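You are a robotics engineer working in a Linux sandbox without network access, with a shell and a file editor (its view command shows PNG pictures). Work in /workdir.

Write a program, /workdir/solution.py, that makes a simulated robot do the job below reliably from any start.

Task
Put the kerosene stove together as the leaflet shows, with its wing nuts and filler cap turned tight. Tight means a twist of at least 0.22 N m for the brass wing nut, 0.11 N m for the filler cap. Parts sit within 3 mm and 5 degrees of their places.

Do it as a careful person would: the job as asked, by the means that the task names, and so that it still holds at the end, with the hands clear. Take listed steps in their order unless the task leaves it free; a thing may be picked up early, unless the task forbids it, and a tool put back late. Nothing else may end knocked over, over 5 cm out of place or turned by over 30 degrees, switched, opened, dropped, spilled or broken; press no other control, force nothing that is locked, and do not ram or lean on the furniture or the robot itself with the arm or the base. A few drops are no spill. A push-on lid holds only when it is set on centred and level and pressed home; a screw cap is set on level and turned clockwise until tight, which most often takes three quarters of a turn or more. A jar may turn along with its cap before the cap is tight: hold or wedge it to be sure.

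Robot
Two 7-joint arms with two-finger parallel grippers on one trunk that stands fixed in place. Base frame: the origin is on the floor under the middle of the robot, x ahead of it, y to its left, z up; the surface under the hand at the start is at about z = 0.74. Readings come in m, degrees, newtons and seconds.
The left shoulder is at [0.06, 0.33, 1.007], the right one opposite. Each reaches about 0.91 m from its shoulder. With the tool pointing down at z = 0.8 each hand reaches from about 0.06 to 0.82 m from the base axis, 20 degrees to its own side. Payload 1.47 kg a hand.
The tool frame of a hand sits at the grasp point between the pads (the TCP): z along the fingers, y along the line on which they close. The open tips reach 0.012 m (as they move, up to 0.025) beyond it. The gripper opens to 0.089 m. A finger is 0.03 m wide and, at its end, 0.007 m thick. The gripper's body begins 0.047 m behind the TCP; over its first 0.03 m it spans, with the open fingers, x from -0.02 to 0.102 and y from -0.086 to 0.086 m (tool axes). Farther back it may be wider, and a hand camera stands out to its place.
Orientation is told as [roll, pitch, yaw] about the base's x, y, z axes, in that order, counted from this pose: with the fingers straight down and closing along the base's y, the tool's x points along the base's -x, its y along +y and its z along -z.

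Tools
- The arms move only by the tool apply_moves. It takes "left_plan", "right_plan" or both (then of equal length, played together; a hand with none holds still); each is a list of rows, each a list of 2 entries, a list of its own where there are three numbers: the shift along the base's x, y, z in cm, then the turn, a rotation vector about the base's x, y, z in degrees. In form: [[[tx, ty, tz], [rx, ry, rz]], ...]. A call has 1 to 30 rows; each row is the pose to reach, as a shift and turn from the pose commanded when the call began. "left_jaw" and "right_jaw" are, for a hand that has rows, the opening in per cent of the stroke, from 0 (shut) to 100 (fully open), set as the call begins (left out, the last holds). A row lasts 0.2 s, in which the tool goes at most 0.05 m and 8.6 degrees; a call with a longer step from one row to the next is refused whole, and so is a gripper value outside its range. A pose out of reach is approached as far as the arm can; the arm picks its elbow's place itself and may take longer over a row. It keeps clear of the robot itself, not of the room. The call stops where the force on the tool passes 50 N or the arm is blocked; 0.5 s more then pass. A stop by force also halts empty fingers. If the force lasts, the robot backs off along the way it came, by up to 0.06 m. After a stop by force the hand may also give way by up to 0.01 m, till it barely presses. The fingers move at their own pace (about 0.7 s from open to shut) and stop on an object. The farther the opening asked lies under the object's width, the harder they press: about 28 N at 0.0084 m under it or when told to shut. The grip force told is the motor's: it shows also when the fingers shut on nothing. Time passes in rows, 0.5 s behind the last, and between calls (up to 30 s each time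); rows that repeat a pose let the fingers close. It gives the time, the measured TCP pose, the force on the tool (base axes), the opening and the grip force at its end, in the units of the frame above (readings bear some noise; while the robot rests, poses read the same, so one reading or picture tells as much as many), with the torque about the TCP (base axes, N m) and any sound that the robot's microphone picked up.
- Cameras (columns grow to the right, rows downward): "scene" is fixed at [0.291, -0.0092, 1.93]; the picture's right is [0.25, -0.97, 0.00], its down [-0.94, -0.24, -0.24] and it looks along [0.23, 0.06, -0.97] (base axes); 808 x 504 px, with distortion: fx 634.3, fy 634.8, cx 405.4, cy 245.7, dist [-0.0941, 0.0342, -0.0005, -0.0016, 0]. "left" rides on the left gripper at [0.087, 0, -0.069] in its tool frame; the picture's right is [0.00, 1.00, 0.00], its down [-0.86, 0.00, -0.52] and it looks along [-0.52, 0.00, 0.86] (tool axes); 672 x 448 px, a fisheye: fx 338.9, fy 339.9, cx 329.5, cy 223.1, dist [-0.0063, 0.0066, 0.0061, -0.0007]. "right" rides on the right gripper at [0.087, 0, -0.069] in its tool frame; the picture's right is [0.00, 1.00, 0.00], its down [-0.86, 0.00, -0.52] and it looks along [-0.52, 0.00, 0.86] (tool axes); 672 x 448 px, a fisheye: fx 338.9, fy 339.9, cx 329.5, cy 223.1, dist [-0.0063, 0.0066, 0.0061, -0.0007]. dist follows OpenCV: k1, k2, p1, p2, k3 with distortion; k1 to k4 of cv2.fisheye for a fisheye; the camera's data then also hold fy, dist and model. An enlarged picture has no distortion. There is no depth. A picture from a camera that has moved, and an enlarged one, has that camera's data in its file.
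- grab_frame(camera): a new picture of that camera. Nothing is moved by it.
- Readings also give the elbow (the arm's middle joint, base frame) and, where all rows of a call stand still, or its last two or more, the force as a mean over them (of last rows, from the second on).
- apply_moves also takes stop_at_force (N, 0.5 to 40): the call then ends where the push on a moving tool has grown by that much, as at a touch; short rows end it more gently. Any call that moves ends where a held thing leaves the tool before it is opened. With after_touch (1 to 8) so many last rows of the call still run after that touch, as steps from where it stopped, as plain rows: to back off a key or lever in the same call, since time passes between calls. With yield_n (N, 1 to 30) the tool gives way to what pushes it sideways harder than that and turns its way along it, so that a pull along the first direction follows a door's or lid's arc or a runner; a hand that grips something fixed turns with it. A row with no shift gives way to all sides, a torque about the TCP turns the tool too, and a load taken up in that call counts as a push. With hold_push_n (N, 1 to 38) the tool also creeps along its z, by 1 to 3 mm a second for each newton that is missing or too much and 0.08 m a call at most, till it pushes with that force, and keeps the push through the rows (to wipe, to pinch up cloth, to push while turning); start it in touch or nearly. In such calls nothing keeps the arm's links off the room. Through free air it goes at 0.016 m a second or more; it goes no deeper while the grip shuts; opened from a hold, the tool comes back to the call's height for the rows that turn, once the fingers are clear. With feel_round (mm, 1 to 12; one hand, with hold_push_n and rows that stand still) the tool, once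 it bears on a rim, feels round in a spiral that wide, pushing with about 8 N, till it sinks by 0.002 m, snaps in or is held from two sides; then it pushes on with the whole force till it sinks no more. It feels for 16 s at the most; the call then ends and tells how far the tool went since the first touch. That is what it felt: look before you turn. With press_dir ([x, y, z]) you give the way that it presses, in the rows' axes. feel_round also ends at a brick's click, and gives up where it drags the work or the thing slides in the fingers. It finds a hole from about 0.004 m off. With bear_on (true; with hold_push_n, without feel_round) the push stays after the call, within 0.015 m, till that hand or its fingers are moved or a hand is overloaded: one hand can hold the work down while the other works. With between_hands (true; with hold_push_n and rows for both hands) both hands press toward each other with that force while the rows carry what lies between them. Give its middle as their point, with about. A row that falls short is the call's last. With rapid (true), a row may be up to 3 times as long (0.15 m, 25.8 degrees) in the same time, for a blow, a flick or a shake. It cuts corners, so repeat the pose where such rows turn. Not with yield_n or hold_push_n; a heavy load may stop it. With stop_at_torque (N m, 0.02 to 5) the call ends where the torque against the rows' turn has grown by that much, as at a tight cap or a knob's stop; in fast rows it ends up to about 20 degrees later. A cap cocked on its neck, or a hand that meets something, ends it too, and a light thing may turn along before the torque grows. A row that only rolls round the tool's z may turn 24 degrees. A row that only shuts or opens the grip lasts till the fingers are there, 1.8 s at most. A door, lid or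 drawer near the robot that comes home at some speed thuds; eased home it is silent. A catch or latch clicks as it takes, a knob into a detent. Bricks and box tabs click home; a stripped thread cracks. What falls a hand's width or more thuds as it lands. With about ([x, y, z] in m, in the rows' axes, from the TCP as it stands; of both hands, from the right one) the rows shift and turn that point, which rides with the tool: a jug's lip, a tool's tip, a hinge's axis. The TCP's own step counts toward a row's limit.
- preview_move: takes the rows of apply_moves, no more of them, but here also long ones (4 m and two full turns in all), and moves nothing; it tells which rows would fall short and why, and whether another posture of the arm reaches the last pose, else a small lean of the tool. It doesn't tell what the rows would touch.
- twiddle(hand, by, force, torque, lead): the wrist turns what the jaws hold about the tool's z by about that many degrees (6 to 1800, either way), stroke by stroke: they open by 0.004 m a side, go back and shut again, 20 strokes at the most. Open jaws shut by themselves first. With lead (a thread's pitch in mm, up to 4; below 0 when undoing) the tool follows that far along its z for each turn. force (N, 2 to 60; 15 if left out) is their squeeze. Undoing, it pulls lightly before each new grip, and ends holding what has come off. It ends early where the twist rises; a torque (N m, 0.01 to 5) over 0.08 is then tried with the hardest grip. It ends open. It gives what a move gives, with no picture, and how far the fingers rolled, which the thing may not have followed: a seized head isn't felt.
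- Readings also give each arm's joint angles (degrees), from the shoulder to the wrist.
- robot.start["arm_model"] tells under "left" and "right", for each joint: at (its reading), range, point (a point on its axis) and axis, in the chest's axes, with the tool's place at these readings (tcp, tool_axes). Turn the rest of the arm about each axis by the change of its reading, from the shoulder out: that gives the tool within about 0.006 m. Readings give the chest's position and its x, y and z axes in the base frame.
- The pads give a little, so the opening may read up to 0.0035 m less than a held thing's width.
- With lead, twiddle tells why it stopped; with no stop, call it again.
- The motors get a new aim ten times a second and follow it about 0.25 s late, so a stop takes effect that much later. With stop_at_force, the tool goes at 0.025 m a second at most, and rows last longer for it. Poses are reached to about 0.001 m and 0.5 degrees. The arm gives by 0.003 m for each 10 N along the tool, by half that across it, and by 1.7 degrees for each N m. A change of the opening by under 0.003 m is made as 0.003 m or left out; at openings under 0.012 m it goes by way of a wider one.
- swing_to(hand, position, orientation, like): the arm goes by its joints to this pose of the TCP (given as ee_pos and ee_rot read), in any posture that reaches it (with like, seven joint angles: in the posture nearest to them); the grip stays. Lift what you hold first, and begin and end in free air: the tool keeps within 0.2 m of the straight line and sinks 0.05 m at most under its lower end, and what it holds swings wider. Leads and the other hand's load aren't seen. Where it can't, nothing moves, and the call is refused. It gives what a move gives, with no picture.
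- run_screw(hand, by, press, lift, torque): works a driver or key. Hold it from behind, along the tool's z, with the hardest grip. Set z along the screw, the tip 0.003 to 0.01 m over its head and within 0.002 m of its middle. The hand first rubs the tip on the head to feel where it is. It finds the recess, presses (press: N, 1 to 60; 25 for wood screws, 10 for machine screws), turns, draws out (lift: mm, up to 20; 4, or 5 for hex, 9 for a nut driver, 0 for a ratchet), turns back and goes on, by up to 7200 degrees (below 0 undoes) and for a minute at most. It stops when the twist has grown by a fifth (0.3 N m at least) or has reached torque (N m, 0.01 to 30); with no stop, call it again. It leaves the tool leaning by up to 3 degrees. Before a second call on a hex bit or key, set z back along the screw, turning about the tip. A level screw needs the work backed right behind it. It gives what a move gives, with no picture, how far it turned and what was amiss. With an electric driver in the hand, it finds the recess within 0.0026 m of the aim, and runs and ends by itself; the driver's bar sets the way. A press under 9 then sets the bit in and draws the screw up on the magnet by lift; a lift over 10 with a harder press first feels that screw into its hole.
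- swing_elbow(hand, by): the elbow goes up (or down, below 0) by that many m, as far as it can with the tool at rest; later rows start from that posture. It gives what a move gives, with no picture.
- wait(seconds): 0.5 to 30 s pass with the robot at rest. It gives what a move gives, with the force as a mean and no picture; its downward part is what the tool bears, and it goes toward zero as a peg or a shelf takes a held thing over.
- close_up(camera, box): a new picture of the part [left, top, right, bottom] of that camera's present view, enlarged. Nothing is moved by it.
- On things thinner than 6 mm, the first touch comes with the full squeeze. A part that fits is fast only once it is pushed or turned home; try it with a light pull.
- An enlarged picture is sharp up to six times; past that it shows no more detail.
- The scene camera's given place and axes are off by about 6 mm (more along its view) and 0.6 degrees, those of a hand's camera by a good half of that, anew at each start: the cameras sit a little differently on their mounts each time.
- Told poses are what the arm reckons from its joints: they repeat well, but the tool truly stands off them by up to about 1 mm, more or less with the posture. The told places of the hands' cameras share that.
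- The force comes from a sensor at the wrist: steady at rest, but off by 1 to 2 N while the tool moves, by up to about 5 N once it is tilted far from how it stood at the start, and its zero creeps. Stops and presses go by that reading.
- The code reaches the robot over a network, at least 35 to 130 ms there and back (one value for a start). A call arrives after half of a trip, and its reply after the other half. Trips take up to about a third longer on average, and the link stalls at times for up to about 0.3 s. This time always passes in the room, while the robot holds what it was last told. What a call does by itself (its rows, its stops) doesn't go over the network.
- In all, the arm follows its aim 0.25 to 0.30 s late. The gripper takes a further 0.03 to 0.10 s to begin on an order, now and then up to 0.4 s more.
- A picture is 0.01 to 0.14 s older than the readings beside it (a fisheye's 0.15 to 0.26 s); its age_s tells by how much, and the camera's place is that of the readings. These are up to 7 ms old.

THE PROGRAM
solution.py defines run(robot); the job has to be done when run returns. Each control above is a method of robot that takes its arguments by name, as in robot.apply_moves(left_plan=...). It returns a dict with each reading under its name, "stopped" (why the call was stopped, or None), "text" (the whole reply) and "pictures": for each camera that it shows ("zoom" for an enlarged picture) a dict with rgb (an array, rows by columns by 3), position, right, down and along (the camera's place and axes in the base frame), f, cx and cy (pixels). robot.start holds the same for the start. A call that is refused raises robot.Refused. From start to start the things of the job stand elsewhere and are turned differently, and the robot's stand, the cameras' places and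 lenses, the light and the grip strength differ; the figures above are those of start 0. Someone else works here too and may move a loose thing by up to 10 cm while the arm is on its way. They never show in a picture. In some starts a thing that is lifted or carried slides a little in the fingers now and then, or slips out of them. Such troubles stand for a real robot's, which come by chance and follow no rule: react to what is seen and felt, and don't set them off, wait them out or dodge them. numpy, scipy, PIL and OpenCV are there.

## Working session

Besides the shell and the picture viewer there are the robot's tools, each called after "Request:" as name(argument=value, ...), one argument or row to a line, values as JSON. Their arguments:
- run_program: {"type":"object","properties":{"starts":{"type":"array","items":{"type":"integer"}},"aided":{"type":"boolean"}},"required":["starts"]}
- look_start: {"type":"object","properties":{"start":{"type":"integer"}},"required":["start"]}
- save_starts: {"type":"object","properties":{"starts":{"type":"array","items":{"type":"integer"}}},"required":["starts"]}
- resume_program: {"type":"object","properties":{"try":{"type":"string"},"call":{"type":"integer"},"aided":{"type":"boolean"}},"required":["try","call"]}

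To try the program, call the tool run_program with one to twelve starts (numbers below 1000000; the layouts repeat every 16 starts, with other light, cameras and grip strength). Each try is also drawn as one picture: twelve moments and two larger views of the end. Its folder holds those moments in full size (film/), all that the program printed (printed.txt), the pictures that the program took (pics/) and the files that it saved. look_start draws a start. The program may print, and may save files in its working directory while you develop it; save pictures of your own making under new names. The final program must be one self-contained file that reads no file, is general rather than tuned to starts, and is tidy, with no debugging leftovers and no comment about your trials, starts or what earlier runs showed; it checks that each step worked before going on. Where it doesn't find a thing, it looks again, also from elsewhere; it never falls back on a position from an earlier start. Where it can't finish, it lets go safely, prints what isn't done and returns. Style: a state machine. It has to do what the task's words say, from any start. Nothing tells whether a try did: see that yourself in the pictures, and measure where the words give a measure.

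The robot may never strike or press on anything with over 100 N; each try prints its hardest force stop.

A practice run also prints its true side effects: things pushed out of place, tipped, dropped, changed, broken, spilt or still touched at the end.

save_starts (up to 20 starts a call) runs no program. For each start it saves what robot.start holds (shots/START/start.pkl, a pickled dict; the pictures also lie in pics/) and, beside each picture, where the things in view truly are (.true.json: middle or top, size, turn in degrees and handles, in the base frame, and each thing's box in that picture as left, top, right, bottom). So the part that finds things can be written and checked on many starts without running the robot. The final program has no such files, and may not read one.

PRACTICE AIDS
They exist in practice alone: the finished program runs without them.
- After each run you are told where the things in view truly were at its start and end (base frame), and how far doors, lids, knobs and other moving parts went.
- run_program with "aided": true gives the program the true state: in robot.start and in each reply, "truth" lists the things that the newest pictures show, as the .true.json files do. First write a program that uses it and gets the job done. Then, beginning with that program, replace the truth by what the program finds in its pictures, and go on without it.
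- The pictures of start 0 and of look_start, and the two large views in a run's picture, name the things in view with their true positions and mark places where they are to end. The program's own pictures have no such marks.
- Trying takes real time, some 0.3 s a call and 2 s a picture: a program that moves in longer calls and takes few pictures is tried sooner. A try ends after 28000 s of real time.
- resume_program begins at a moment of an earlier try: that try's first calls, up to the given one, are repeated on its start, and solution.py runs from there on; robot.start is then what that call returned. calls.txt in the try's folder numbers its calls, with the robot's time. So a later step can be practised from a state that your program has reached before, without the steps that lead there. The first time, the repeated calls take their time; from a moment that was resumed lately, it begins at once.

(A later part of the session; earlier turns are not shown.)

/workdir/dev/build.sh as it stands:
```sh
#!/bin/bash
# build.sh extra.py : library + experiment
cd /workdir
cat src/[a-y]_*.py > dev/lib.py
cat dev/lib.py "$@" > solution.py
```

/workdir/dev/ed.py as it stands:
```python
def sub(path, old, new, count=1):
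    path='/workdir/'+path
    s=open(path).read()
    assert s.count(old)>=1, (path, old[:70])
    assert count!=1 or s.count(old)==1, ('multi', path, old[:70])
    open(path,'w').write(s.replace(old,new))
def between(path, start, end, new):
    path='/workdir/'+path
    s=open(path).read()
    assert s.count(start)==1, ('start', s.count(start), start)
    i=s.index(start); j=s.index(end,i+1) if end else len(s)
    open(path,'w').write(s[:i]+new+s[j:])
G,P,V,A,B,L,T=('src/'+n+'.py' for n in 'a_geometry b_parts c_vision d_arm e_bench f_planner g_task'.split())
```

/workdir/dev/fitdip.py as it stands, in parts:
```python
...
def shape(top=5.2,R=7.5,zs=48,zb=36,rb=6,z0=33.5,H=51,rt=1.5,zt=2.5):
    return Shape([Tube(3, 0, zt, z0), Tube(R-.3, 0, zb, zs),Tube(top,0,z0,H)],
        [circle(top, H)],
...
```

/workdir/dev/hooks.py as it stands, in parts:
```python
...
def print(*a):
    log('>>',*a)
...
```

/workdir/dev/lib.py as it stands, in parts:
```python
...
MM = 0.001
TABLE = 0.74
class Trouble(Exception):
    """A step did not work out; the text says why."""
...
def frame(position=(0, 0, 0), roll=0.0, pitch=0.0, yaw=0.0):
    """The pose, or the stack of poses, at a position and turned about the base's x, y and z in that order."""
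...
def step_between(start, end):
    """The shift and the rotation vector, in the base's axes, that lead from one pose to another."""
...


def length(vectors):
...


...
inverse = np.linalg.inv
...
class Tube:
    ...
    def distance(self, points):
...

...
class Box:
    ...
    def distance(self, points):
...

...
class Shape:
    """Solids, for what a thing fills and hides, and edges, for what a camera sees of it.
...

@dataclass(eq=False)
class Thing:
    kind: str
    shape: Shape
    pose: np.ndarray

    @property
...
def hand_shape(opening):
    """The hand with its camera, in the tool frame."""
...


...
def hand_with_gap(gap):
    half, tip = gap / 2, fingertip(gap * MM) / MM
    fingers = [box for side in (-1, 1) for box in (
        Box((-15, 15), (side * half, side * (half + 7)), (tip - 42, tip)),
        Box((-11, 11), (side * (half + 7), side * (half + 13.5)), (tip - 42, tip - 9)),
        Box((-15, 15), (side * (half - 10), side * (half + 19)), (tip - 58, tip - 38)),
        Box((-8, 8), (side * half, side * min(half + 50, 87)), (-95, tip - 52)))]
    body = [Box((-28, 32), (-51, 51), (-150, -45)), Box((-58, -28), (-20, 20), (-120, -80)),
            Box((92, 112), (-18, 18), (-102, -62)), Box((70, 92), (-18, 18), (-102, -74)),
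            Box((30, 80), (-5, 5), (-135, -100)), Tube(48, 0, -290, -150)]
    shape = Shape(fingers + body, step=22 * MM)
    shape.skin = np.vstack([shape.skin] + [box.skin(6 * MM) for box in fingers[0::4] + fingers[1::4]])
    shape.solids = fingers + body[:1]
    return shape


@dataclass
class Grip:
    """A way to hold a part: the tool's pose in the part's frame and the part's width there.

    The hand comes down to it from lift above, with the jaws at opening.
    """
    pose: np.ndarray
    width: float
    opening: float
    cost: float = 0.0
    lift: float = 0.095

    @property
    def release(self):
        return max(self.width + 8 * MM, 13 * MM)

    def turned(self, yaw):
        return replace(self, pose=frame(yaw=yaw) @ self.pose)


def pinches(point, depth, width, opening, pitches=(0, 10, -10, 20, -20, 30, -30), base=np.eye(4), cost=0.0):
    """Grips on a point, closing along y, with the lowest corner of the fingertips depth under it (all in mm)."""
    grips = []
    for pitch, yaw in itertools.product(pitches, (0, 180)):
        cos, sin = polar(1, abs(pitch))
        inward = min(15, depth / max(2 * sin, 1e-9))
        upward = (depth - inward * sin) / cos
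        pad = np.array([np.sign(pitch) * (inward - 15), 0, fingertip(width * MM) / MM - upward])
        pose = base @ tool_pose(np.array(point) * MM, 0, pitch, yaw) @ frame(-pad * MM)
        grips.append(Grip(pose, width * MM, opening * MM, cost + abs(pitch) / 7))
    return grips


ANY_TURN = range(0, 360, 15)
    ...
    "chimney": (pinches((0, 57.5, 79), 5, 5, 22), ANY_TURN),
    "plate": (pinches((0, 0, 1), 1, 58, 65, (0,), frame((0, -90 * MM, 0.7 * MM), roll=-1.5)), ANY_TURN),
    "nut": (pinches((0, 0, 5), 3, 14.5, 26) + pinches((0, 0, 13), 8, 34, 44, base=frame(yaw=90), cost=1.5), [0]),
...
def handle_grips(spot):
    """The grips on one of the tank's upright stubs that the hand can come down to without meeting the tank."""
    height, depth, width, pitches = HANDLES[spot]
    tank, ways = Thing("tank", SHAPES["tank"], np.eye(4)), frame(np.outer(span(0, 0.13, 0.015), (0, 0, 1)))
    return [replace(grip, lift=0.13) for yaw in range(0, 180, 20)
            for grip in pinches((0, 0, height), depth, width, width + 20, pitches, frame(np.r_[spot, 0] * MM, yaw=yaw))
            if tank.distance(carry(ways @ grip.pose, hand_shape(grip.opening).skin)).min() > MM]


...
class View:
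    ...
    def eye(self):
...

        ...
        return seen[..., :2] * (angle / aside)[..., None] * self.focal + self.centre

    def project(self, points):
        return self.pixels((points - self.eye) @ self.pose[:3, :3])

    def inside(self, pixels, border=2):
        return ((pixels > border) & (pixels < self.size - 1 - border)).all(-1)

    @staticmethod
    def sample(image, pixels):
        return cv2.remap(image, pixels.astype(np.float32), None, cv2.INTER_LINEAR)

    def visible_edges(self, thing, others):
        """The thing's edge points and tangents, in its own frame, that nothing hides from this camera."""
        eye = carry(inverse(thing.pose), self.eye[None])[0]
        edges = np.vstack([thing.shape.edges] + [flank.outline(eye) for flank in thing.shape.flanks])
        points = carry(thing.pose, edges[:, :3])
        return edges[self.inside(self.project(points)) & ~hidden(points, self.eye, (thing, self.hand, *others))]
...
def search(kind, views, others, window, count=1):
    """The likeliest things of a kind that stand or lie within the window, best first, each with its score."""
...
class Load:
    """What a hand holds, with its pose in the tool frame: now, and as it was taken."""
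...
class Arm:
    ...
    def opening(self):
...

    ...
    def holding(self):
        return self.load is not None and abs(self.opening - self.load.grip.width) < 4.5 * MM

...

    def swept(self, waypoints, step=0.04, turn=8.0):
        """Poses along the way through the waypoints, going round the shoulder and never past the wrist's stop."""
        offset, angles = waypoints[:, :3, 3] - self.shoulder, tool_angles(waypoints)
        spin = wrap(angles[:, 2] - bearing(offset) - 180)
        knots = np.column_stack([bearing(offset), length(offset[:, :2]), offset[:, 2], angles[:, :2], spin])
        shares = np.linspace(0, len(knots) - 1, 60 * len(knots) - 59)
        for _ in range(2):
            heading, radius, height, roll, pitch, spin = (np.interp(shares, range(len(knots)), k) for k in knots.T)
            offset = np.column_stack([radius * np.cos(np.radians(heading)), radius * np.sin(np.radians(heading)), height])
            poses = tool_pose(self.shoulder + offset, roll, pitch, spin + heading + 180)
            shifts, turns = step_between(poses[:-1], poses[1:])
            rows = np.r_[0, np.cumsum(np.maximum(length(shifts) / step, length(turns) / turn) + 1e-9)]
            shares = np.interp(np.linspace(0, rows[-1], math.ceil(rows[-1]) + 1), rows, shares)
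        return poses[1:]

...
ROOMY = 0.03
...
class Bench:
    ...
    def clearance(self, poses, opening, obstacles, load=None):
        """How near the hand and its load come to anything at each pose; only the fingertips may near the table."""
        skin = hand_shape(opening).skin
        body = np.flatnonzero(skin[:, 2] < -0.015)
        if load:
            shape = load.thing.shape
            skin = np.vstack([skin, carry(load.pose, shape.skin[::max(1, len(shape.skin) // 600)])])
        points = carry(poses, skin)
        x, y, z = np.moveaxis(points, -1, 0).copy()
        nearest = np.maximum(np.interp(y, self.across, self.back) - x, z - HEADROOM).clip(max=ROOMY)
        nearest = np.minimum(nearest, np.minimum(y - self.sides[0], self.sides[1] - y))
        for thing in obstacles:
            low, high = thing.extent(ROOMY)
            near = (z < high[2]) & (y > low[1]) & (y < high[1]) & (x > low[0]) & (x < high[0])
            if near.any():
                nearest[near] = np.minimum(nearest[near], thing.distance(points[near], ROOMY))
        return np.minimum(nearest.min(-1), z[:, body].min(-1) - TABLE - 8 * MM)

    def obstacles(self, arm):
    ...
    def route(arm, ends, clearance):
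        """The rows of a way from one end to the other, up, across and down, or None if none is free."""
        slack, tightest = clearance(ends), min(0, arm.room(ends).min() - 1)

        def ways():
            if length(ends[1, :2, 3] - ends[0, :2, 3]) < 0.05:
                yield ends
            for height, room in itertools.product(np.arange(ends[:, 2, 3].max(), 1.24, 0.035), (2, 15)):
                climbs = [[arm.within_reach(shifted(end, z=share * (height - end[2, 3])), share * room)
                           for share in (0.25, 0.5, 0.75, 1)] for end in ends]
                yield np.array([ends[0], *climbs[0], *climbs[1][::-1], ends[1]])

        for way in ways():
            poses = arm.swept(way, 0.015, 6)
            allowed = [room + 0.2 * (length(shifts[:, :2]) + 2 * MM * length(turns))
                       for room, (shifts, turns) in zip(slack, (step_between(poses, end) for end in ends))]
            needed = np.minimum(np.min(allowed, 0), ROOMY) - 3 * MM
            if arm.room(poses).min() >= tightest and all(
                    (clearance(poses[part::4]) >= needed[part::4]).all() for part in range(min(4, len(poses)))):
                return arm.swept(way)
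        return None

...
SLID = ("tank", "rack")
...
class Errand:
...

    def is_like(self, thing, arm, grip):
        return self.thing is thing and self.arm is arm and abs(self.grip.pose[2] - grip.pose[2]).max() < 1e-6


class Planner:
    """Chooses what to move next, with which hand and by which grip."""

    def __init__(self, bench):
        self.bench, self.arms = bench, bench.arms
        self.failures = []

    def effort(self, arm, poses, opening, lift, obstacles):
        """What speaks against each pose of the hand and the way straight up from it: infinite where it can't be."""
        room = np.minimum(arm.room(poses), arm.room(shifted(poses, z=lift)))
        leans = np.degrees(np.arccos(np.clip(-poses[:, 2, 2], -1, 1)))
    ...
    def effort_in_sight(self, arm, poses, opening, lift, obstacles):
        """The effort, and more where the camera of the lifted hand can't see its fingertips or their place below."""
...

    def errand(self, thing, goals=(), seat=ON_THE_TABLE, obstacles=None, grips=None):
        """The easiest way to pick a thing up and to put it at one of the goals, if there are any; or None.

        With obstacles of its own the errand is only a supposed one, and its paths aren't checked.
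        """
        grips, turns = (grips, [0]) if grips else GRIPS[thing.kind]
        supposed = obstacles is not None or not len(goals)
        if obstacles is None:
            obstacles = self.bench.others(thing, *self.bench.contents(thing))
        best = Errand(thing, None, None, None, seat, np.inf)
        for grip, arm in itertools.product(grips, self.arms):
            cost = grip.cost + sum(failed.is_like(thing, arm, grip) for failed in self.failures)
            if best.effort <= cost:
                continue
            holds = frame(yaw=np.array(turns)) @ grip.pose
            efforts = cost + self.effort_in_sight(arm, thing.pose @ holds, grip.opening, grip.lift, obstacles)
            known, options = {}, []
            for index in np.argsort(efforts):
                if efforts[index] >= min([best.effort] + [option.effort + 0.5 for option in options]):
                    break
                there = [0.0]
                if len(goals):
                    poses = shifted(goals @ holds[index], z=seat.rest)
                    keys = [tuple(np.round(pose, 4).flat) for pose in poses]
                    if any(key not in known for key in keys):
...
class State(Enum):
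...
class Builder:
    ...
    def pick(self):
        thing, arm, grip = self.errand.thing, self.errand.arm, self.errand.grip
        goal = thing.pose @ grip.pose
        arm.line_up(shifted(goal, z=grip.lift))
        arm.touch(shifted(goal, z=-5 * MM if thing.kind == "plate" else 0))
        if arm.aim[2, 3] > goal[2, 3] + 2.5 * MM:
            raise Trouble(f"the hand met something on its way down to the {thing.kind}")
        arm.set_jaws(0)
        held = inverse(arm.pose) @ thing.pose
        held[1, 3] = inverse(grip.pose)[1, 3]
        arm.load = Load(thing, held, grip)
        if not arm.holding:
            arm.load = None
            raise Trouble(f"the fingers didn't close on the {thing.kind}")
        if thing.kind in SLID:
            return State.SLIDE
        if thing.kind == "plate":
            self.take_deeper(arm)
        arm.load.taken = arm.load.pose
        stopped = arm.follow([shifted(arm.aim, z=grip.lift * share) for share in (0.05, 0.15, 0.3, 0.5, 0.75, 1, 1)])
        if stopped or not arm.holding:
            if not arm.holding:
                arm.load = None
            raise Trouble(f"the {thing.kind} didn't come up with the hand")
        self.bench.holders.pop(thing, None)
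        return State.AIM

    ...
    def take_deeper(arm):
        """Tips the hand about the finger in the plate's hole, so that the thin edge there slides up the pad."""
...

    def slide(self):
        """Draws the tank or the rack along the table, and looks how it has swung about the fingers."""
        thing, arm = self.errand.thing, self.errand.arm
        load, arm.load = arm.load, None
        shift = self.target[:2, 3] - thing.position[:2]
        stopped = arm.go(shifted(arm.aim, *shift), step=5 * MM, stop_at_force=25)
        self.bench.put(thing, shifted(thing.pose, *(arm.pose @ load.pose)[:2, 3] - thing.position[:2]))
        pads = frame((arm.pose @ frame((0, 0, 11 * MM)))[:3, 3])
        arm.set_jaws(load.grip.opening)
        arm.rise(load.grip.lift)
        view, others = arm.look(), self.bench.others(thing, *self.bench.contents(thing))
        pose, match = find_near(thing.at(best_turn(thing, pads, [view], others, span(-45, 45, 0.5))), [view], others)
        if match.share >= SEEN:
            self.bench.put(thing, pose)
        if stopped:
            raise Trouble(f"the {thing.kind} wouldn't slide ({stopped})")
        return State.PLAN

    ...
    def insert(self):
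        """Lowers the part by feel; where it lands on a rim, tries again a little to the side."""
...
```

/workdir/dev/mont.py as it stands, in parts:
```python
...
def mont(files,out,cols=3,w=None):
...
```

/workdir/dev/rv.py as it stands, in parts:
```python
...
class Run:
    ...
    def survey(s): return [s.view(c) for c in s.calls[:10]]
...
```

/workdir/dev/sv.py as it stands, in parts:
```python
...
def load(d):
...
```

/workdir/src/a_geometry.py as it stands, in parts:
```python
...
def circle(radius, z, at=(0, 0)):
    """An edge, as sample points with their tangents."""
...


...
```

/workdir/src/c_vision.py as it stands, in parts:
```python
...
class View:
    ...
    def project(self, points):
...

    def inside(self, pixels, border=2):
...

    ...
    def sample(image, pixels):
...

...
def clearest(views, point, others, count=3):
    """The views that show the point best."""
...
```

```bash
cd /workdir && cp -r src bak/src_ctx8a && PYTHONPATH=dev python - <<'E'
from ed import *
between(T,'    @staticmethod\n    def take_deeper','    def slide(self)','')
sub(T,'''        held = inverse(arm.pose) @ thing.pose
        held[1, 3] = inverse(grip.pose)[1, 3]
        arm.load = Load(thing, held, grip)
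        if not arm.holding:
            arm.load = None
            raise Trouble(f"the fingers didn't close on the {thing.kind}")
        if thing.kind in SLID:
            return State.SLIDE
        if thing.kind == "plate":
            self.take_deeper(arm)
        arm.load.taken = arm.load.pose
''','''        if abs(arm.opening - grip.width) > min(LOOSE, grip.tolerance * (1 + self.setbacks)):
            raise Trouble(f"the fingers didn't close on the {thing.kind} as they should")
        held = inverse(arm.pose) @ thing.pose
        held[1, 3] = inverse(grip.pose)[1, 3]
        arm.load = Load(thing, held, grip, held)
        if thing.kind in SLID:
            return State.SLIDE
''')
sub(A,'abs(self.opening - self.load.grip.width) < 4.5 * MM','abs(self.opening - self.load.grip.width) < LOOSE')
sub(P,'''@dataclass
class Grip:
    """A way to hold a part: the tool's pose in the part's frame and the part's width there.

    The hand comes down to it from lift above, with the jaws at opening.
    """''','''LOOSE = 4.5 * MM


@dataclass
class Grip:
    """A way to hold a part: the tool's pose in the part's frame and the part's width there, give or take tolerance.

    The hand comes down to it from lift above, with the jaws at opening, and carries it at a share of its usual pace.
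    """''')
sub(P,'''    lift: float = 0.095
''','''    lift: float = 0.095
    tolerance: float = LOOSE
    pace: float = 1.0
''')
sub(P,'''def pinches(point, depth, width, opening, pitches=(0, 10, -10, 20, -20, 30, -30), base=np.eye(4), cost=0.0):''',
'''def pinches(point, depth, width, opening, pitches=(0, 10, -10, 20, -20, 30, -30), base=np.eye(4), cost=0.0, **manner):''')
sub(P,'cost + abs(pitch) / 7))','cost + abs(pitch) / 7, **manner))')
sub(P,'''    "plate": (pinches((0, 0, 1), 1, 58, 65, (0,), frame((0, -90 * MM, 0.7 * MM), roll=-1.5)), ANY_TURN),''',
'''    "plate": (pinches((0, 0, 1), 1, 57.65, 65, (0,), frame((0, -90 * MM, 0.7 * MM), roll=-1.2), tolerance=0.25 * MM,
                      pace=0.5), range(0, 360, 20)),''')
sub(P,'''    return [replace(grip, lift=0.13) for yaw in range(0, 180, 20)
            for grip in pinches((0, 0, height), depth, width, width + 20, pitches, frame(np.r_[spot, 0] * MM, yaw=yaw))
''','''    return [grip for base in frame(np.r_[spot, 0] * MM, yaw=np.arange(0, 180, 20))
            for grip in pinches((0, 0, height), depth, width, width + 20, pitches, base, lift=0.13)
''')
sub(B,'''                return arm.swept(way)
''','''                pace = arm.load.grip.pace if arm.load else 1
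                return arm.swept(way, 0.04 * pace, 8 * pace)
''')
sub(A,'def swept(self, waypoints, step=0.04, turn=8.0):','def swept(self, waypoints, step, turn):')
# failures
between(L,'''
    def is_like(''','''

class Planner''','')
sub(L,'''            cost = grip.cost + sum(failed.is_like(thing, arm, grip) for failed in self.failures)
            if best.effort <= cost:
                continue
            holds = frame(yaw=np.array(turns)) @ grip.pose
            efforts = cost + self.effort_in_sight(arm, thing.pose @ holds, grip.opening, grip.lift, obstacles)
''','''            if best.effort <= grip.cost:
                continue
            holds = frame(yaw=np.array(turns)) @ grip.pose
            efforts = (grip.cost + self.doubt(thing, arm, holds)
                       + self.effort_in_sight(arm, thing.pose @ holds, grip.opening, grip.lift, obstacles))
''')
sub(L,'''    def errand(self, thing, goals''','''    def doubt(self, thing, arm, holds):
        """What speaks against each hold because the hand has failed on the thing before, the more so with one like it."""
        return sum(0.3 + 1.5 * (length(step_between(failed.grip.pose, holds)[1]) < 25)
                   for failed in self.failures if failed.thing is thing and failed.arm is arm)

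    def errand(self, thing, goals''')
E
grep -n "swept(" src/*.py; sed -n 1,25p src/f_planner.py; dev/build.sh dev/hooks.py; python - <<'E'
import sys; sys.path.insert(0,'dev')
from lib import *
print(len(hand_shape(0.03).skin))
E
(time python dev/mock.py 0 1 2 3 4 5 > dev/m1.txt) 2>&1 | grep real & (python dev/mock.py 6 7 8 9 10 11 > dev/m2.txt); wait; cat dev/m1.txt dev/m2.txt
```

```text
src/d_arm.py:113:    def swept(self, waypoints, step, turn):
src/e_bench.py:107:            poses = arm.swept(way, 0.015, 6)
src/e_bench.py:114:                return arm.swept(way, 0.04 * pace, 8 * pace)


# ---------------------------------------------------------------------------------------------- planning

POST_REACH = 0.665
SLID = ("tank", "rack")


@dataclass
class Errand:
    """A part's way to its seat or to another place on the table; the tank and the rack are slid there."""
    thing: Thing
    arm: Arm
    grip: Grip
    goal: np.ndarray
    seat: Seat
    effort: float


class Planner:
    """Chooses what to move next, with which hand and by which grip."""

    def __init__(self, bench):
        self.bench, self.arms = bench, bench.arms
        self.failures = []
1008
real	1m9.647s
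0 wick:l1.0 wick:l1.3 wick:l1.5/10° wick:l1.7/10° wick:l1.9 wick:l1.7/10° dips:l10.1/30°>54° cap:r0.0(r75) narr:l0.2 spre:r3.2/20° wide:r4.8/10° chim:l1.5 [nut:r0.9 by 94] [nut:r1.9 by 301] plat:l0.0 nut:l1.0(l220) nut:l1.5/10°(l220) nut:l1.6/10°(l220) pan :l0.0
1 wick:l3.2 wick:r2.2/10° wick:r1.5/10° wick:r0.9 wick:r0.8 wick:r0.8 [dips:l8.0/31° cpu4 by 612] dips:r11.0/30°>54° cap:l0.6(l75) narr:r0.5 spre:r0.7 wide:r2.9 chim:l1.5 [nut:l0.0 by 98] plat:l0.0 nut:l0.7(r220) nut:r1.2(r220) nut:l2.9/10°(l220) pan :r0.0
2 [tank:l0.0 by 54] wick:l1.0 wick:l1.0 wick:l1.0 wick:l0.9 wick:l0.9 wick:l0.9 dips:l9.6/30°>53° cap:l2.1(l70) narr:r2.9/20° spre:r3.3/20° wide:r4.8/10° chim:l1.5 [nut:l0.0 by 176] plat:l0.0 nut:l1.6(l220) nut:l2.9(l220) nut:l1.3(l220) pan :r5.4/10°
3 [cap:r1.5 by 368] [nut:r6.7/20° by 435] [nut:r2.6/10° by 449] [tank:l0.0 by 120] wick:l0.8 wick:l0.8 wick:l0.8 wick:l0.8 wick:l0.8 wick:l0.8 dips:l9.4/30°>54° cap:r2.1(l75) narr:r3.0/20° spre:r3.6/20° wide:r5.3/20° chim:l1.5 plat:l0.6 nut:l6.5/20°(l220) nut:r5.6/30°(l220) nut:r1.4/10°(l220) pan :r6.4/20°
4 wick:l2.2/10° wick:l2.3 wick:l2.4 wick:l2.3 wick:r1.6/10° wick:r1.2 [rack:l3.7 by 20] dips:l10.7/30°>53° cap:l0.9(r75) narr:r0.2 spre:r0.4 wide:r2.0 chim:l1.5 [nut:r1.5/10° by 203] plat:l0.0 nut:l1.2(l220) nut:l2.0(l220) nut:r3.8/10°(r220) pan :r0.0
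5 wick:l1.7/10° wick:l2.0/10° wick:l2.1 wick:l2.2 wick:l2.2 wick:l1.8/10° dips:r10.1/34°>49° cap:l1.0(l70) narr:r0.3 spre:r0.4 wide:r2.4 chim:r1.5 [nut:l2.8 by 161] [nut:l2.3 by 180] plat:l0.0 nut:l0.7(l220) nut:r0.7(l220) nut:l0.9(l220) pan :r0.0
6 wick:l0.9 wick:l1.0 wick:l1.0 wick:l1.0 wick:l1.0 wick:l1.1 [dips:r5.9/25° by 601] dips:r8.9/30°>54° cap:l0.2(r75) narr:r2.5/10° spre:r3.1/20° wide:l2.8 chim:l1.5 [nut:r0.7 by 164] [nut:r2.9 by 217] plat:l0.0 nut:l2.7(l220) nut:l1.0(l220) nut:r1.1(l220) pan :r2.4
7 [nut:r0.0 by 549] [nut:r3.9 by 279] [tank:r0.0 by 60] wick:l0.8 wick:l0.8 wick:l0.8 wick:l0.8 wick:l0.8 wick:l0.8 dips:l11.5/29°>53° cap:l0.0(r75) narr:r3.0/10° spre:r1.0 wide:r1.6 chim:l1.5 plat:l0.0 nut:l4.0(l220) nut:r2.6(l220) nut:r0.9(l220) pan :r0.1
8 wick:l1.5 wick:l1.6 wick:l1.6 wick:l1.5/10° wick:l1.4 wick:l1.2 [rack:l2.5 by 35] dips:l10.0/29°>53° cap:r0.2(l70) narr:r0.4 spre:r0.2 wide:r1.4 chim:l1.5 [nut:l2.2 by 180] plat:l0.0 nut:r0.7(r220) nut:l1.5(l220) nut:l1.2(r220) pan :r0.0
9 wick:l0.8 wick:l0.9 wick:l0.9 wick:l1.0 wick:l1.0 wick:l1.0 dips:l9.1/29°>54° cap:l1.1(l75) narr:r3.6/20° spre:r4.0/20° wide:l1.4 chim:l1.5 [nut:r2.2 by 260] plat:l0.0 nut:l2.1(l220) nut:l1.5/10°(l220) nut:l1.8/10°(l220) pan :l0.6
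10 wick:l1.7 wick:l1.7 wick:l1.7 wick:l1.5/10° wick:l1.4 wick:l1.2 dips:r8.9/29°>53° cap:r0.5(l70) narr:r1.4/10° spre:r2.1/10° wide:l1.4 chim:l1.5 plat:l0.0 nut:l3.5(l220) nut:l3.7(l220) nut:r0.7(l220) pan :l0.3
11 [cap:l0.0 by 92] [nut:r4.3/20° by 531] [nut:r3.1 by 369] [tank:l0.0 by 102] wick:l0.8 wick:l0.8 wick:l0.8 wick:l0.8 wick:l0.8 wick:l0.8 [rack:l0.1 by 35] dips:l9.1/29°>54° cap:l0.0(l70) narr:r4.1/20° spre:r4.7/30° wide:l4.7/10° chim:l1.5 plat:l0.0 nut:l3.3/10°(l220) nut:r6.7/30°(l220) nut:r2.2/10°(l220) pan :r7.7/20°
```

```bash
cd /workdir && PYTHONPATH=dev python - <<'E'
from ed import *
sub(P,'''    shape = Shape(fingers + body, step=22 * MM)
    shape.skin = np.vstack([shape.skin] + [box.skin(6 * MM) for box in fingers[0::4] + fingers[1::4]])
    shape.solids = fingers + body[:1]
''','''    shape = Shape(fingers + body, step=22 * MM)
    front = np.vstack([box.skin(9 * MM) for box in fingers[2::4] + fingers[3::4] + body[:4]])
    skin = np.vstack([shape.skin[shape.skin[:, 2] < -0.1], front[front[:, 2] > -0.1]]
                     + [box.skin(6 * MM) for box in fingers[0::4] + fingers[1::4]])
    shape.skin = skin[np.min([solid.distance(skin) for solid in shape.solids], 0) > -MM]
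    shape.solids = fingers + body[:1]
''')
sub(B,'''        return np.minimum(nearest.min(-1), z[:, body].min(-1) - TABLE - 8 * MM)
''','''        nearest[:, body] = np.minimum(nearest[:, body] - 2.5 * MM * (nearest[:, body] < ROOMY), z[:, body] - TABLE - 8 * MM)
        return nearest.min(-1)
''')
E
dev/build.sh dev/hooks.py; python - <<'E'
import sys; sys.path.insert(0,'dev')
from lib import *
print(len(hand_shape(0.03).skin))
E
(time python dev/mock.py 0 1 2 3 4 5 > dev/m1.txt) 2>&1 | grep real & (python dev/mock.py 6 7 8 9 10 11 > dev/m2.txt); wait; cat dev/m1.txt dev/m2.txt | sed -E 's/wick:[lr][0-9.]+(\/10°)? //g'
```

```text
1460
real	1m38.846s
0 dips:l10.1/30°>54° cap:r0.0(r75) narr:l0.2 spre:r3.2/20° wide:r4.8/10° chim:l1.5 [nut:r2.3 by 226] plat:l0.0 nut:l1.7(l220) nut:l1.7/10°(l220) nut:l1.9(l220) pan :l0.0
1 [dips:l5.6/31° cpu8 by 444] dips:r8.4/35°>49° cap:l0.6(l75) narr:r0.5 spre:r0.7 wide:r2.9 chim:l1.5 [nut:l0.5 by 98] plat:l0.0 nut:l0.7(r220) nut:r1.2(r220) nut:l2.9/10°(l220) pan :r0.0
2 [tank:l0.0 by 54] dips:l9.7/30°>53° cap:l2.1(l70) narr:r2.9/20° spre:r3.3/20° wide:r4.8/10° chim:l1.5 [nut:l0.5 by 176] plat:l0.0 nut:l1.6(l220) nut:l2.9(l220) nut:l1.3(l220) pan :r5.4/10°
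3 [cap:r1.5 by 368] [nut:r8.1/20° cpu4 by 595] [nut:l1.3 by 287] [tank:l0.0 by 120] dips:l9.4/30°>54° cap:r2.1(l75) narr:r3.0/20° spre:r3.6/20° wide:r5.3/20° chim:l1.5 plat:l0.6 nut:l2.9(l220) nut:l6.5/20°(l220) nut:r1.5/10°(l220) pan :r6.4/20°
4 [rack:l3.7 cpu3 by 20] dips:l10.7/30°>53° cap:l0.9(r75) narr:r0.2 spre:r0.4 wide:r1.9 chim:l1.5 [nut:r1.5/10° by 203] plat:l0.0 nut:l1.2(l220) nut:l2.0(l220) nut:r3.8/10°(r220) pan :r0.0
5 dips:r10.1/34°>49° cap:l1.0(l70) narr:r0.3 spre:r0.4 wide:r2.4 chim:l1.5 [nut:l2.8 by 161] [nut:l2.3 by 180] plat:l0.0 nut:l0.7(l220) nut:r0.7(l220) nut:l0.9(l220) pan :r0.0
6 [dips:r6.3/25° by 596] dips:r10.4/30°>54° cap:r0.3(r75) narr:r2.5/10° spre:r3.1/20° wide:l2.8 chim:l1.5 [nut:r0.7 by 164] [nut:r2.9 by 217] plat:l0.0 nut:l2.7(l220) nut:l1.0(l220) nut:r1.1(l220) pan :r2.4
7 [nut:r0.0 by 549] [nut:r3.8 cpu3 by 218] [tank:r0.0 by 60] dips:l11.5/29°>53° cap:l0.0(r75) narr:r3.0/10° spre:r1.0 wide:r1.6 chim:l1.5 plat:l0.0 nut:l3.7/10°(l220) nut:l1.8(l220) nut:r0.7(l220) pan :r0.1
8 [rack:l2.5 by 35] dips:l10.0/29°>53° cap:r0.2(l70) narr:r0.4 spre:r0.2 wide:r1.4 chim:l1.5 [nut:l2.2 by 180] plat:l0.0 nut:r0.7(r220) nut:l1.5(l220) nut:l1.8(r220) pan :r0.0
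9 dips:l9.1/29°>54° cap:l1.1(l75) narr:r3.6/20° spre:r4.0/20° wide:l1.4 chim:l1.5 [nut:r2.2 by 260] plat:l0.0 nut:l2.1(l220) nut:l1.5/10°(l220) nut:l1.8/10°(l220) pan :l0.6
10 dips:r8.9/29°>53° cap:r0.5(l70) narr:r1.4/10° spre:r2.1/10° wide:l1.4 chim:l1.5 plat:l0.0 nut:l3.5(l220) nut:l3.7(l220) nut:r0.7(l220) pan :l0.3
11 [cap:l0.0 by 92] [nut:r4.8/20° by 531] [nut:r5.8/20° cpu4 by 369] [tank:l0.0 by 102] [rack:l0.1 by 35] dips:l9.1/29°>54° cap:l0.6(l70) narr:r4.1/20° spre:r4.7/30° wide:l4.7/10° chim:l1.5 plat:l0.0 nut:l3.3/10°(l220) nut:l5.3/20°(l220) nut:r2.0/10°(l220) pan :r7.7/20°
```

```bash
cd /workdir && grep -E "search" runs/032_start33/log.txt | head -20 | cut -c1-260; cat > dev/t.py <<'E'
from rv import *
r=Run('032_start33'); vs=r.survey()
p=np.array([0.338,-0.145,0.75])
ims=[]
for v in vs:
    u=v.project(p[None])[0]
    if v.inside(u):
        im=cv2.getRectSubPix(v.rgb,(120,120),tuple(map(float,u))); im=cv2.resize(im,None,fx=3,fy=3,interpolation=cv2.INTER_CUBIC); cv2.circle(im,(180,180),25,(0,255,255)); ims.append(im); print(v.eye, v.sample(v.open_field,u[None,None]))
mont(ims,'dev/o.png',4)
E
python dev/t.py
```

```text
  search survey tank [(0.51, '[410.7,11.3,740.1 | -0.0,-0.0,-88.7]')]
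  search discover plate [(0.71, '[553.5,309.8,740.0 | 0.0,0.0,73.7]')]
  search discover pan ring [(0.65, '[517.0,-219.4,740.0 | -0.0,0.0,60.2]')]
  search discover chimney [(0.68, '[302.2,-272.7,740.0 | -0.0,0.0,-0.0]')]
  search discover wide sleeve [(0.69, '[284.6,-437.5,740.0 | 0.0,-0.0,-0.0]')]
  search discover narrow sleeve [(0.72, '[406.6,-405.6,740.0 | 0.0,-0.0,-0.0]')]
  search discover spreader [(0.84, '[501.2,-430.2,740.0 | -0.0,0.0,-0.0]')]
  search discover rack [(0.62, '[300.6,267.0,740.0 | 0.0,-0.0,90.6]')]
  search discover cap [(0.83, '[247.5,-89.1,740.0 | -0.0,0.0,-0.0]')]
  search discover dipstick [(0.57, '[257.6,415.5,742.5 | 0.0,82.8,-175.5]')]
  search discover nut [(0.3, '[305.3,428.9,740.0 | -0.0,-0.0,-1.2]')]
  search discover plate [(0.65, '[550.3,310.1,739.9 | 0.0,0.0,73.7]')]
  search discover nut []
  search discover nut [(0.43, '[301.9,429.3,740.0 | 0.0,0.0,178.4]')]
  search discover nut [(0.55, '[246.6,112.8,740.0 | -0.0,-0.0,77.5]')]
[0.51 0.49 1.19] [[1.]]
[0.65 0.05 1.2 ] [[0.]]
[ 0.41 -0.02  1.19] [[1.]]
[0.52 0.25 1.19] [[1.]]
[ 0.51 -0.49  1.18] [[0.]]
[0.41 0.02 1.18] [[1.]]
[ 0.51 -0.25  1.18] [[1.]]
```

View /workdir/dev/o.png

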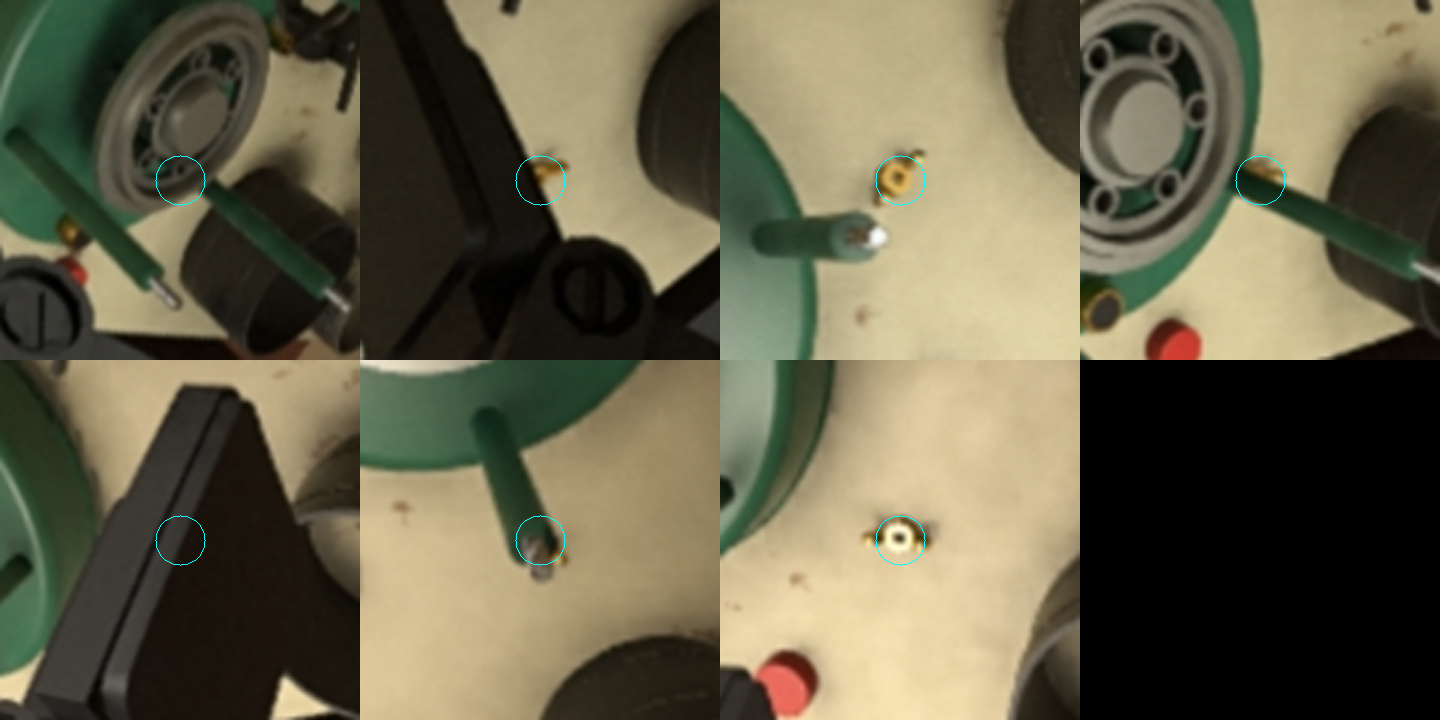

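```bash
cd /workdir && ls runs/031_start33 | grep -v -E '^(o|p)[0-9]{4}' ; ls runs/031_start33/kept | head -8; cat > dev/t.py <<'E'
from rv import *
import lib
names=sorted(os.path.basename(d) for d in glob.glob('/workdir/runs/031_*'))+['030_start5']
for n in names:
    r=Run(n)
    print(n,[re.sub(r",740\.\d.*?\]","",l.split('nut')[1]).replace("'[","") for l in r.log if 'search discover nut' in l][:1],[re.findall(r'\((\d\.\d+)',l) for l in r.log if re.search('search discover (dip|cap|spre)',l)][:3])
E
python dev/t.py
```

```text
calls.txt
film.png
kept
log.txt
printed.txt
solution.py
000_left.json
000_left.png
000_right.json
000_right.png
000_scene.json
000_scene.png
008_left.json
008_left.png
031_start33 [' []'] [['0.85'], ['0.81'], ['0.57']]
031_start34 [" [(0.25, 408.9,17.9'), (0.19, 407.9,-46.3'), (0.17, 819.5,718.4')]"] [['0.66'], ['0.43'], ['0.5']]
031_start35 [" [(0.56, 840.4,330.1'), (0.49, 558.1,276.6'), (0.46, 569.9,126.2')]"] [['0.83'], ['0.75'], ['0.76']]
031_start36 [" [(0.31, 333.6,97.0'), (0.29, 411.5,456.3'), (0.27, 281.6,179.8')]"] [['0.89'], ['0.77'], ['0.7']]
031_start38 [" [(0.54, 423.3,72.8'), (0.43, 390.6,122.0'), (0.35, 410.9,197.4')]"] [['0.81'], ['0.74'], ['0.6']]
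031_start39 [" [(0.44, 469.8,25.2'), (0.37, 473.7,127.6'), (0.36, 429.7,173.2')]"] [['0.85'], ['0.62'], ['0.6']]
031_start40 [" [(0.41, 342.9,-86.1'), (0.36, 341.0,-24.1'), (0.35, 315.6,246.0')]"] [['0.89'], ['0.8'], ['0.54']]
031_start43 [" [(0.51, 681.6,582.9'), (0.48, 558.9,250.0'), (0.44, 530.4,175.2')]"] [['0.82'], ['0.85'], ['0.85']]
031_start44 [" [(0.44, 387.4,212.2'), (0.28, 314.6,234.1')]"] [['0.8'], ['0.58'], ['0.86']]
031_start45 [" [(0.53, 426.4,108.7'), (0.52, 426.7,152.3'), (0.5, 404.2,1.4')]"] [['0.85'], ['0.76'], ['0.79']]
031_start46 [" [(0.48, 403.0,259.7'), (0.41, 451.1,179.9'), (0.39, 691.9,369.0')]"] [['0.74'], ['0.68'], ['0.86']]
031_start47 [" [(0.39, 366.5,181.8'), (0.38, 345.8,-0.5'), (0.32, 316.5,349.4')]"] [['0.62'], ['0.49'], ['0.73']]
030_start5 [" [(0.4, 320.4,-28.3'), (0.4, 288.7,190.9'), (0.29, 303.4,34.2')]"] [['0.83'], ['0.75'], ['0.57']]
```

```bash
cd /workdir && for s in 33 34 44; do grep -E "search discover nut" runs/031_start$s/log.txt | cut -c1-200 | head -5; echo; done; python - <<'E'
import pickle,numpy as np
for s in (1,2): print(s,[(p[:2,3]*1000).round() for k,p in pickle.load(open(f'/workdir/dev/layout{s}.pk','rb')) if k in('nut','tank')])
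E
ls shots; ls shots/12/* 2>/dev/null; grep -h "search survey tank" runs/031_start{34,44}/log.txt
```

```text
  search discover nut []
  search discover nut [(0.26, '[310.3,425.4,740.0 | 0.0,-0.0,162.7]')]
  search discover nut [(0.57, '[244.5,111.8,740.0 | 0.0,0.0,85.2]')]
  search discover nut [(0.09, '[328.6,187.0,740.0 | 0.0,-0.0,86.8]')]
  search discover nut [(0.15, '[697.4,-493.9,740.0 | 0.0,-0.0,130.8]')]

  search discover nut [(0.25, '[408.9,17.9,740.0 | 0.0,-0.0,37.0]'), (0.19, '[407.9,-46.3,740.0 | -0.0,0.0,111.0]'), (0.17, '[819.5,718.4,740.0 | -0.0,-0.0,65.9]')]
  search discover nut []

  search discover nut [(0.44, '[387.4,212.2,740.0 | 0.0,-0.0,69.1]'), (0.28, '[314.6,234.1,740.0 | 0.0,-0.0,47.7]')]
  search discover nut []
  search discover nut [(0.46, '[429.2,554.5,740.1 | -0.0,-0.0,93.0]')]

1 [array([410.,   9.]), array([243., 109.]), array([ 337., -140.]), array([303., 430.])]
2 [array([636.,  77.]), array([481.,   4.]), array([409.,  16.]), array([404., -51.])]
0
1
10
11
12
13
14
15
2
3
4
5
6
7
8
9
shots/12/start.pkl

shots/12/pics:
000_left.json
000_left.png
000_left.true.json
000_right.json
000_right.png
000_right.true.json
000_scene.json
000_scene.png
000_scene.true.json
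  search survey tank [(0.49, '[636.5,78.1,739.9 | 0.0,0.1,177.9]')]
  search survey tank [(0.63, '[541.5,229.3,740.0 | -0.0,0.0,-82.6]')]
```

```bash
cd /workdir && cat > dev/nuts.py <<'E'
NUTS={'031_start33':[(338,-145),(305,428),(245,112)],'031_start34':[(409,18),(408,-46),(481,4)],'031_start35':[(840,330),(558,277),(570,126)],'031_start36':[(334,97),(411,456),(282,180)],
'031_start38':[(423,73),(391,122),(411,197)],'031_start39':[(470,25),(474,128),(430,173)],'031_start40':[(343,-86),(341,-24),(316,246)],'031_start43':[(682,583),(559,250),(530,175)],'031_start44':[(387,212),(315,234),(429,554)],
'031_start45':[(426,109),(427,152),(404,1)],'031_start46':[(403,260),(451,180),(692,369)],'031_start47':[(366,182),(346,0),(316,349)],'030_start5':[(320,-28),(289,191),(303,34)]}
E
cat > dev/t.py <<'E'
from rv import *
from nuts import NUTS
ims=[]
for n in ('031_start33','031_start34','031_start36','031_start44','031_start47','031_start45'):
    r=Run(n); vs=r.survey(); print(n,r.white)
    for p in NUTS[n]:
        p=np.r_[np.array(p)/1000,0.75]; c=clearest(vs,p,[],3)
        for v in (c+c+c)[:3]:
            u=v.project(p[None])[0]
            im=cv2.getRectSubPix(v.rgb,(52,52),tuple(map(float,u))); ims.append(cv2.resize(im,None,fx=3,fy=3,interpolation=cv2.INTER_CUBIC))
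mont(ims,'dev/o.png',9)
E
python dev/t.py
```

```text
031_start33 {'l': array([164., 152., 115.]), 'r': array([178., 159., 121.])}
031_start34 {'l': array([186., 172., 140.]), 'r': array([195., 181., 151.])}
031_start36 {'l': array([190., 174., 139.]), 'r': array([193., 187., 158.])}
031_start44 {'l': array([163., 141., 106.]), 'r': array([163., 148., 113.])}
031_start47 {'l': array([154., 141., 108.]), 'r': array([154., 142., 109.])}
031_start45 {'l': array([142., 137., 114.]), 'r': array([151., 145., 119.])}
```

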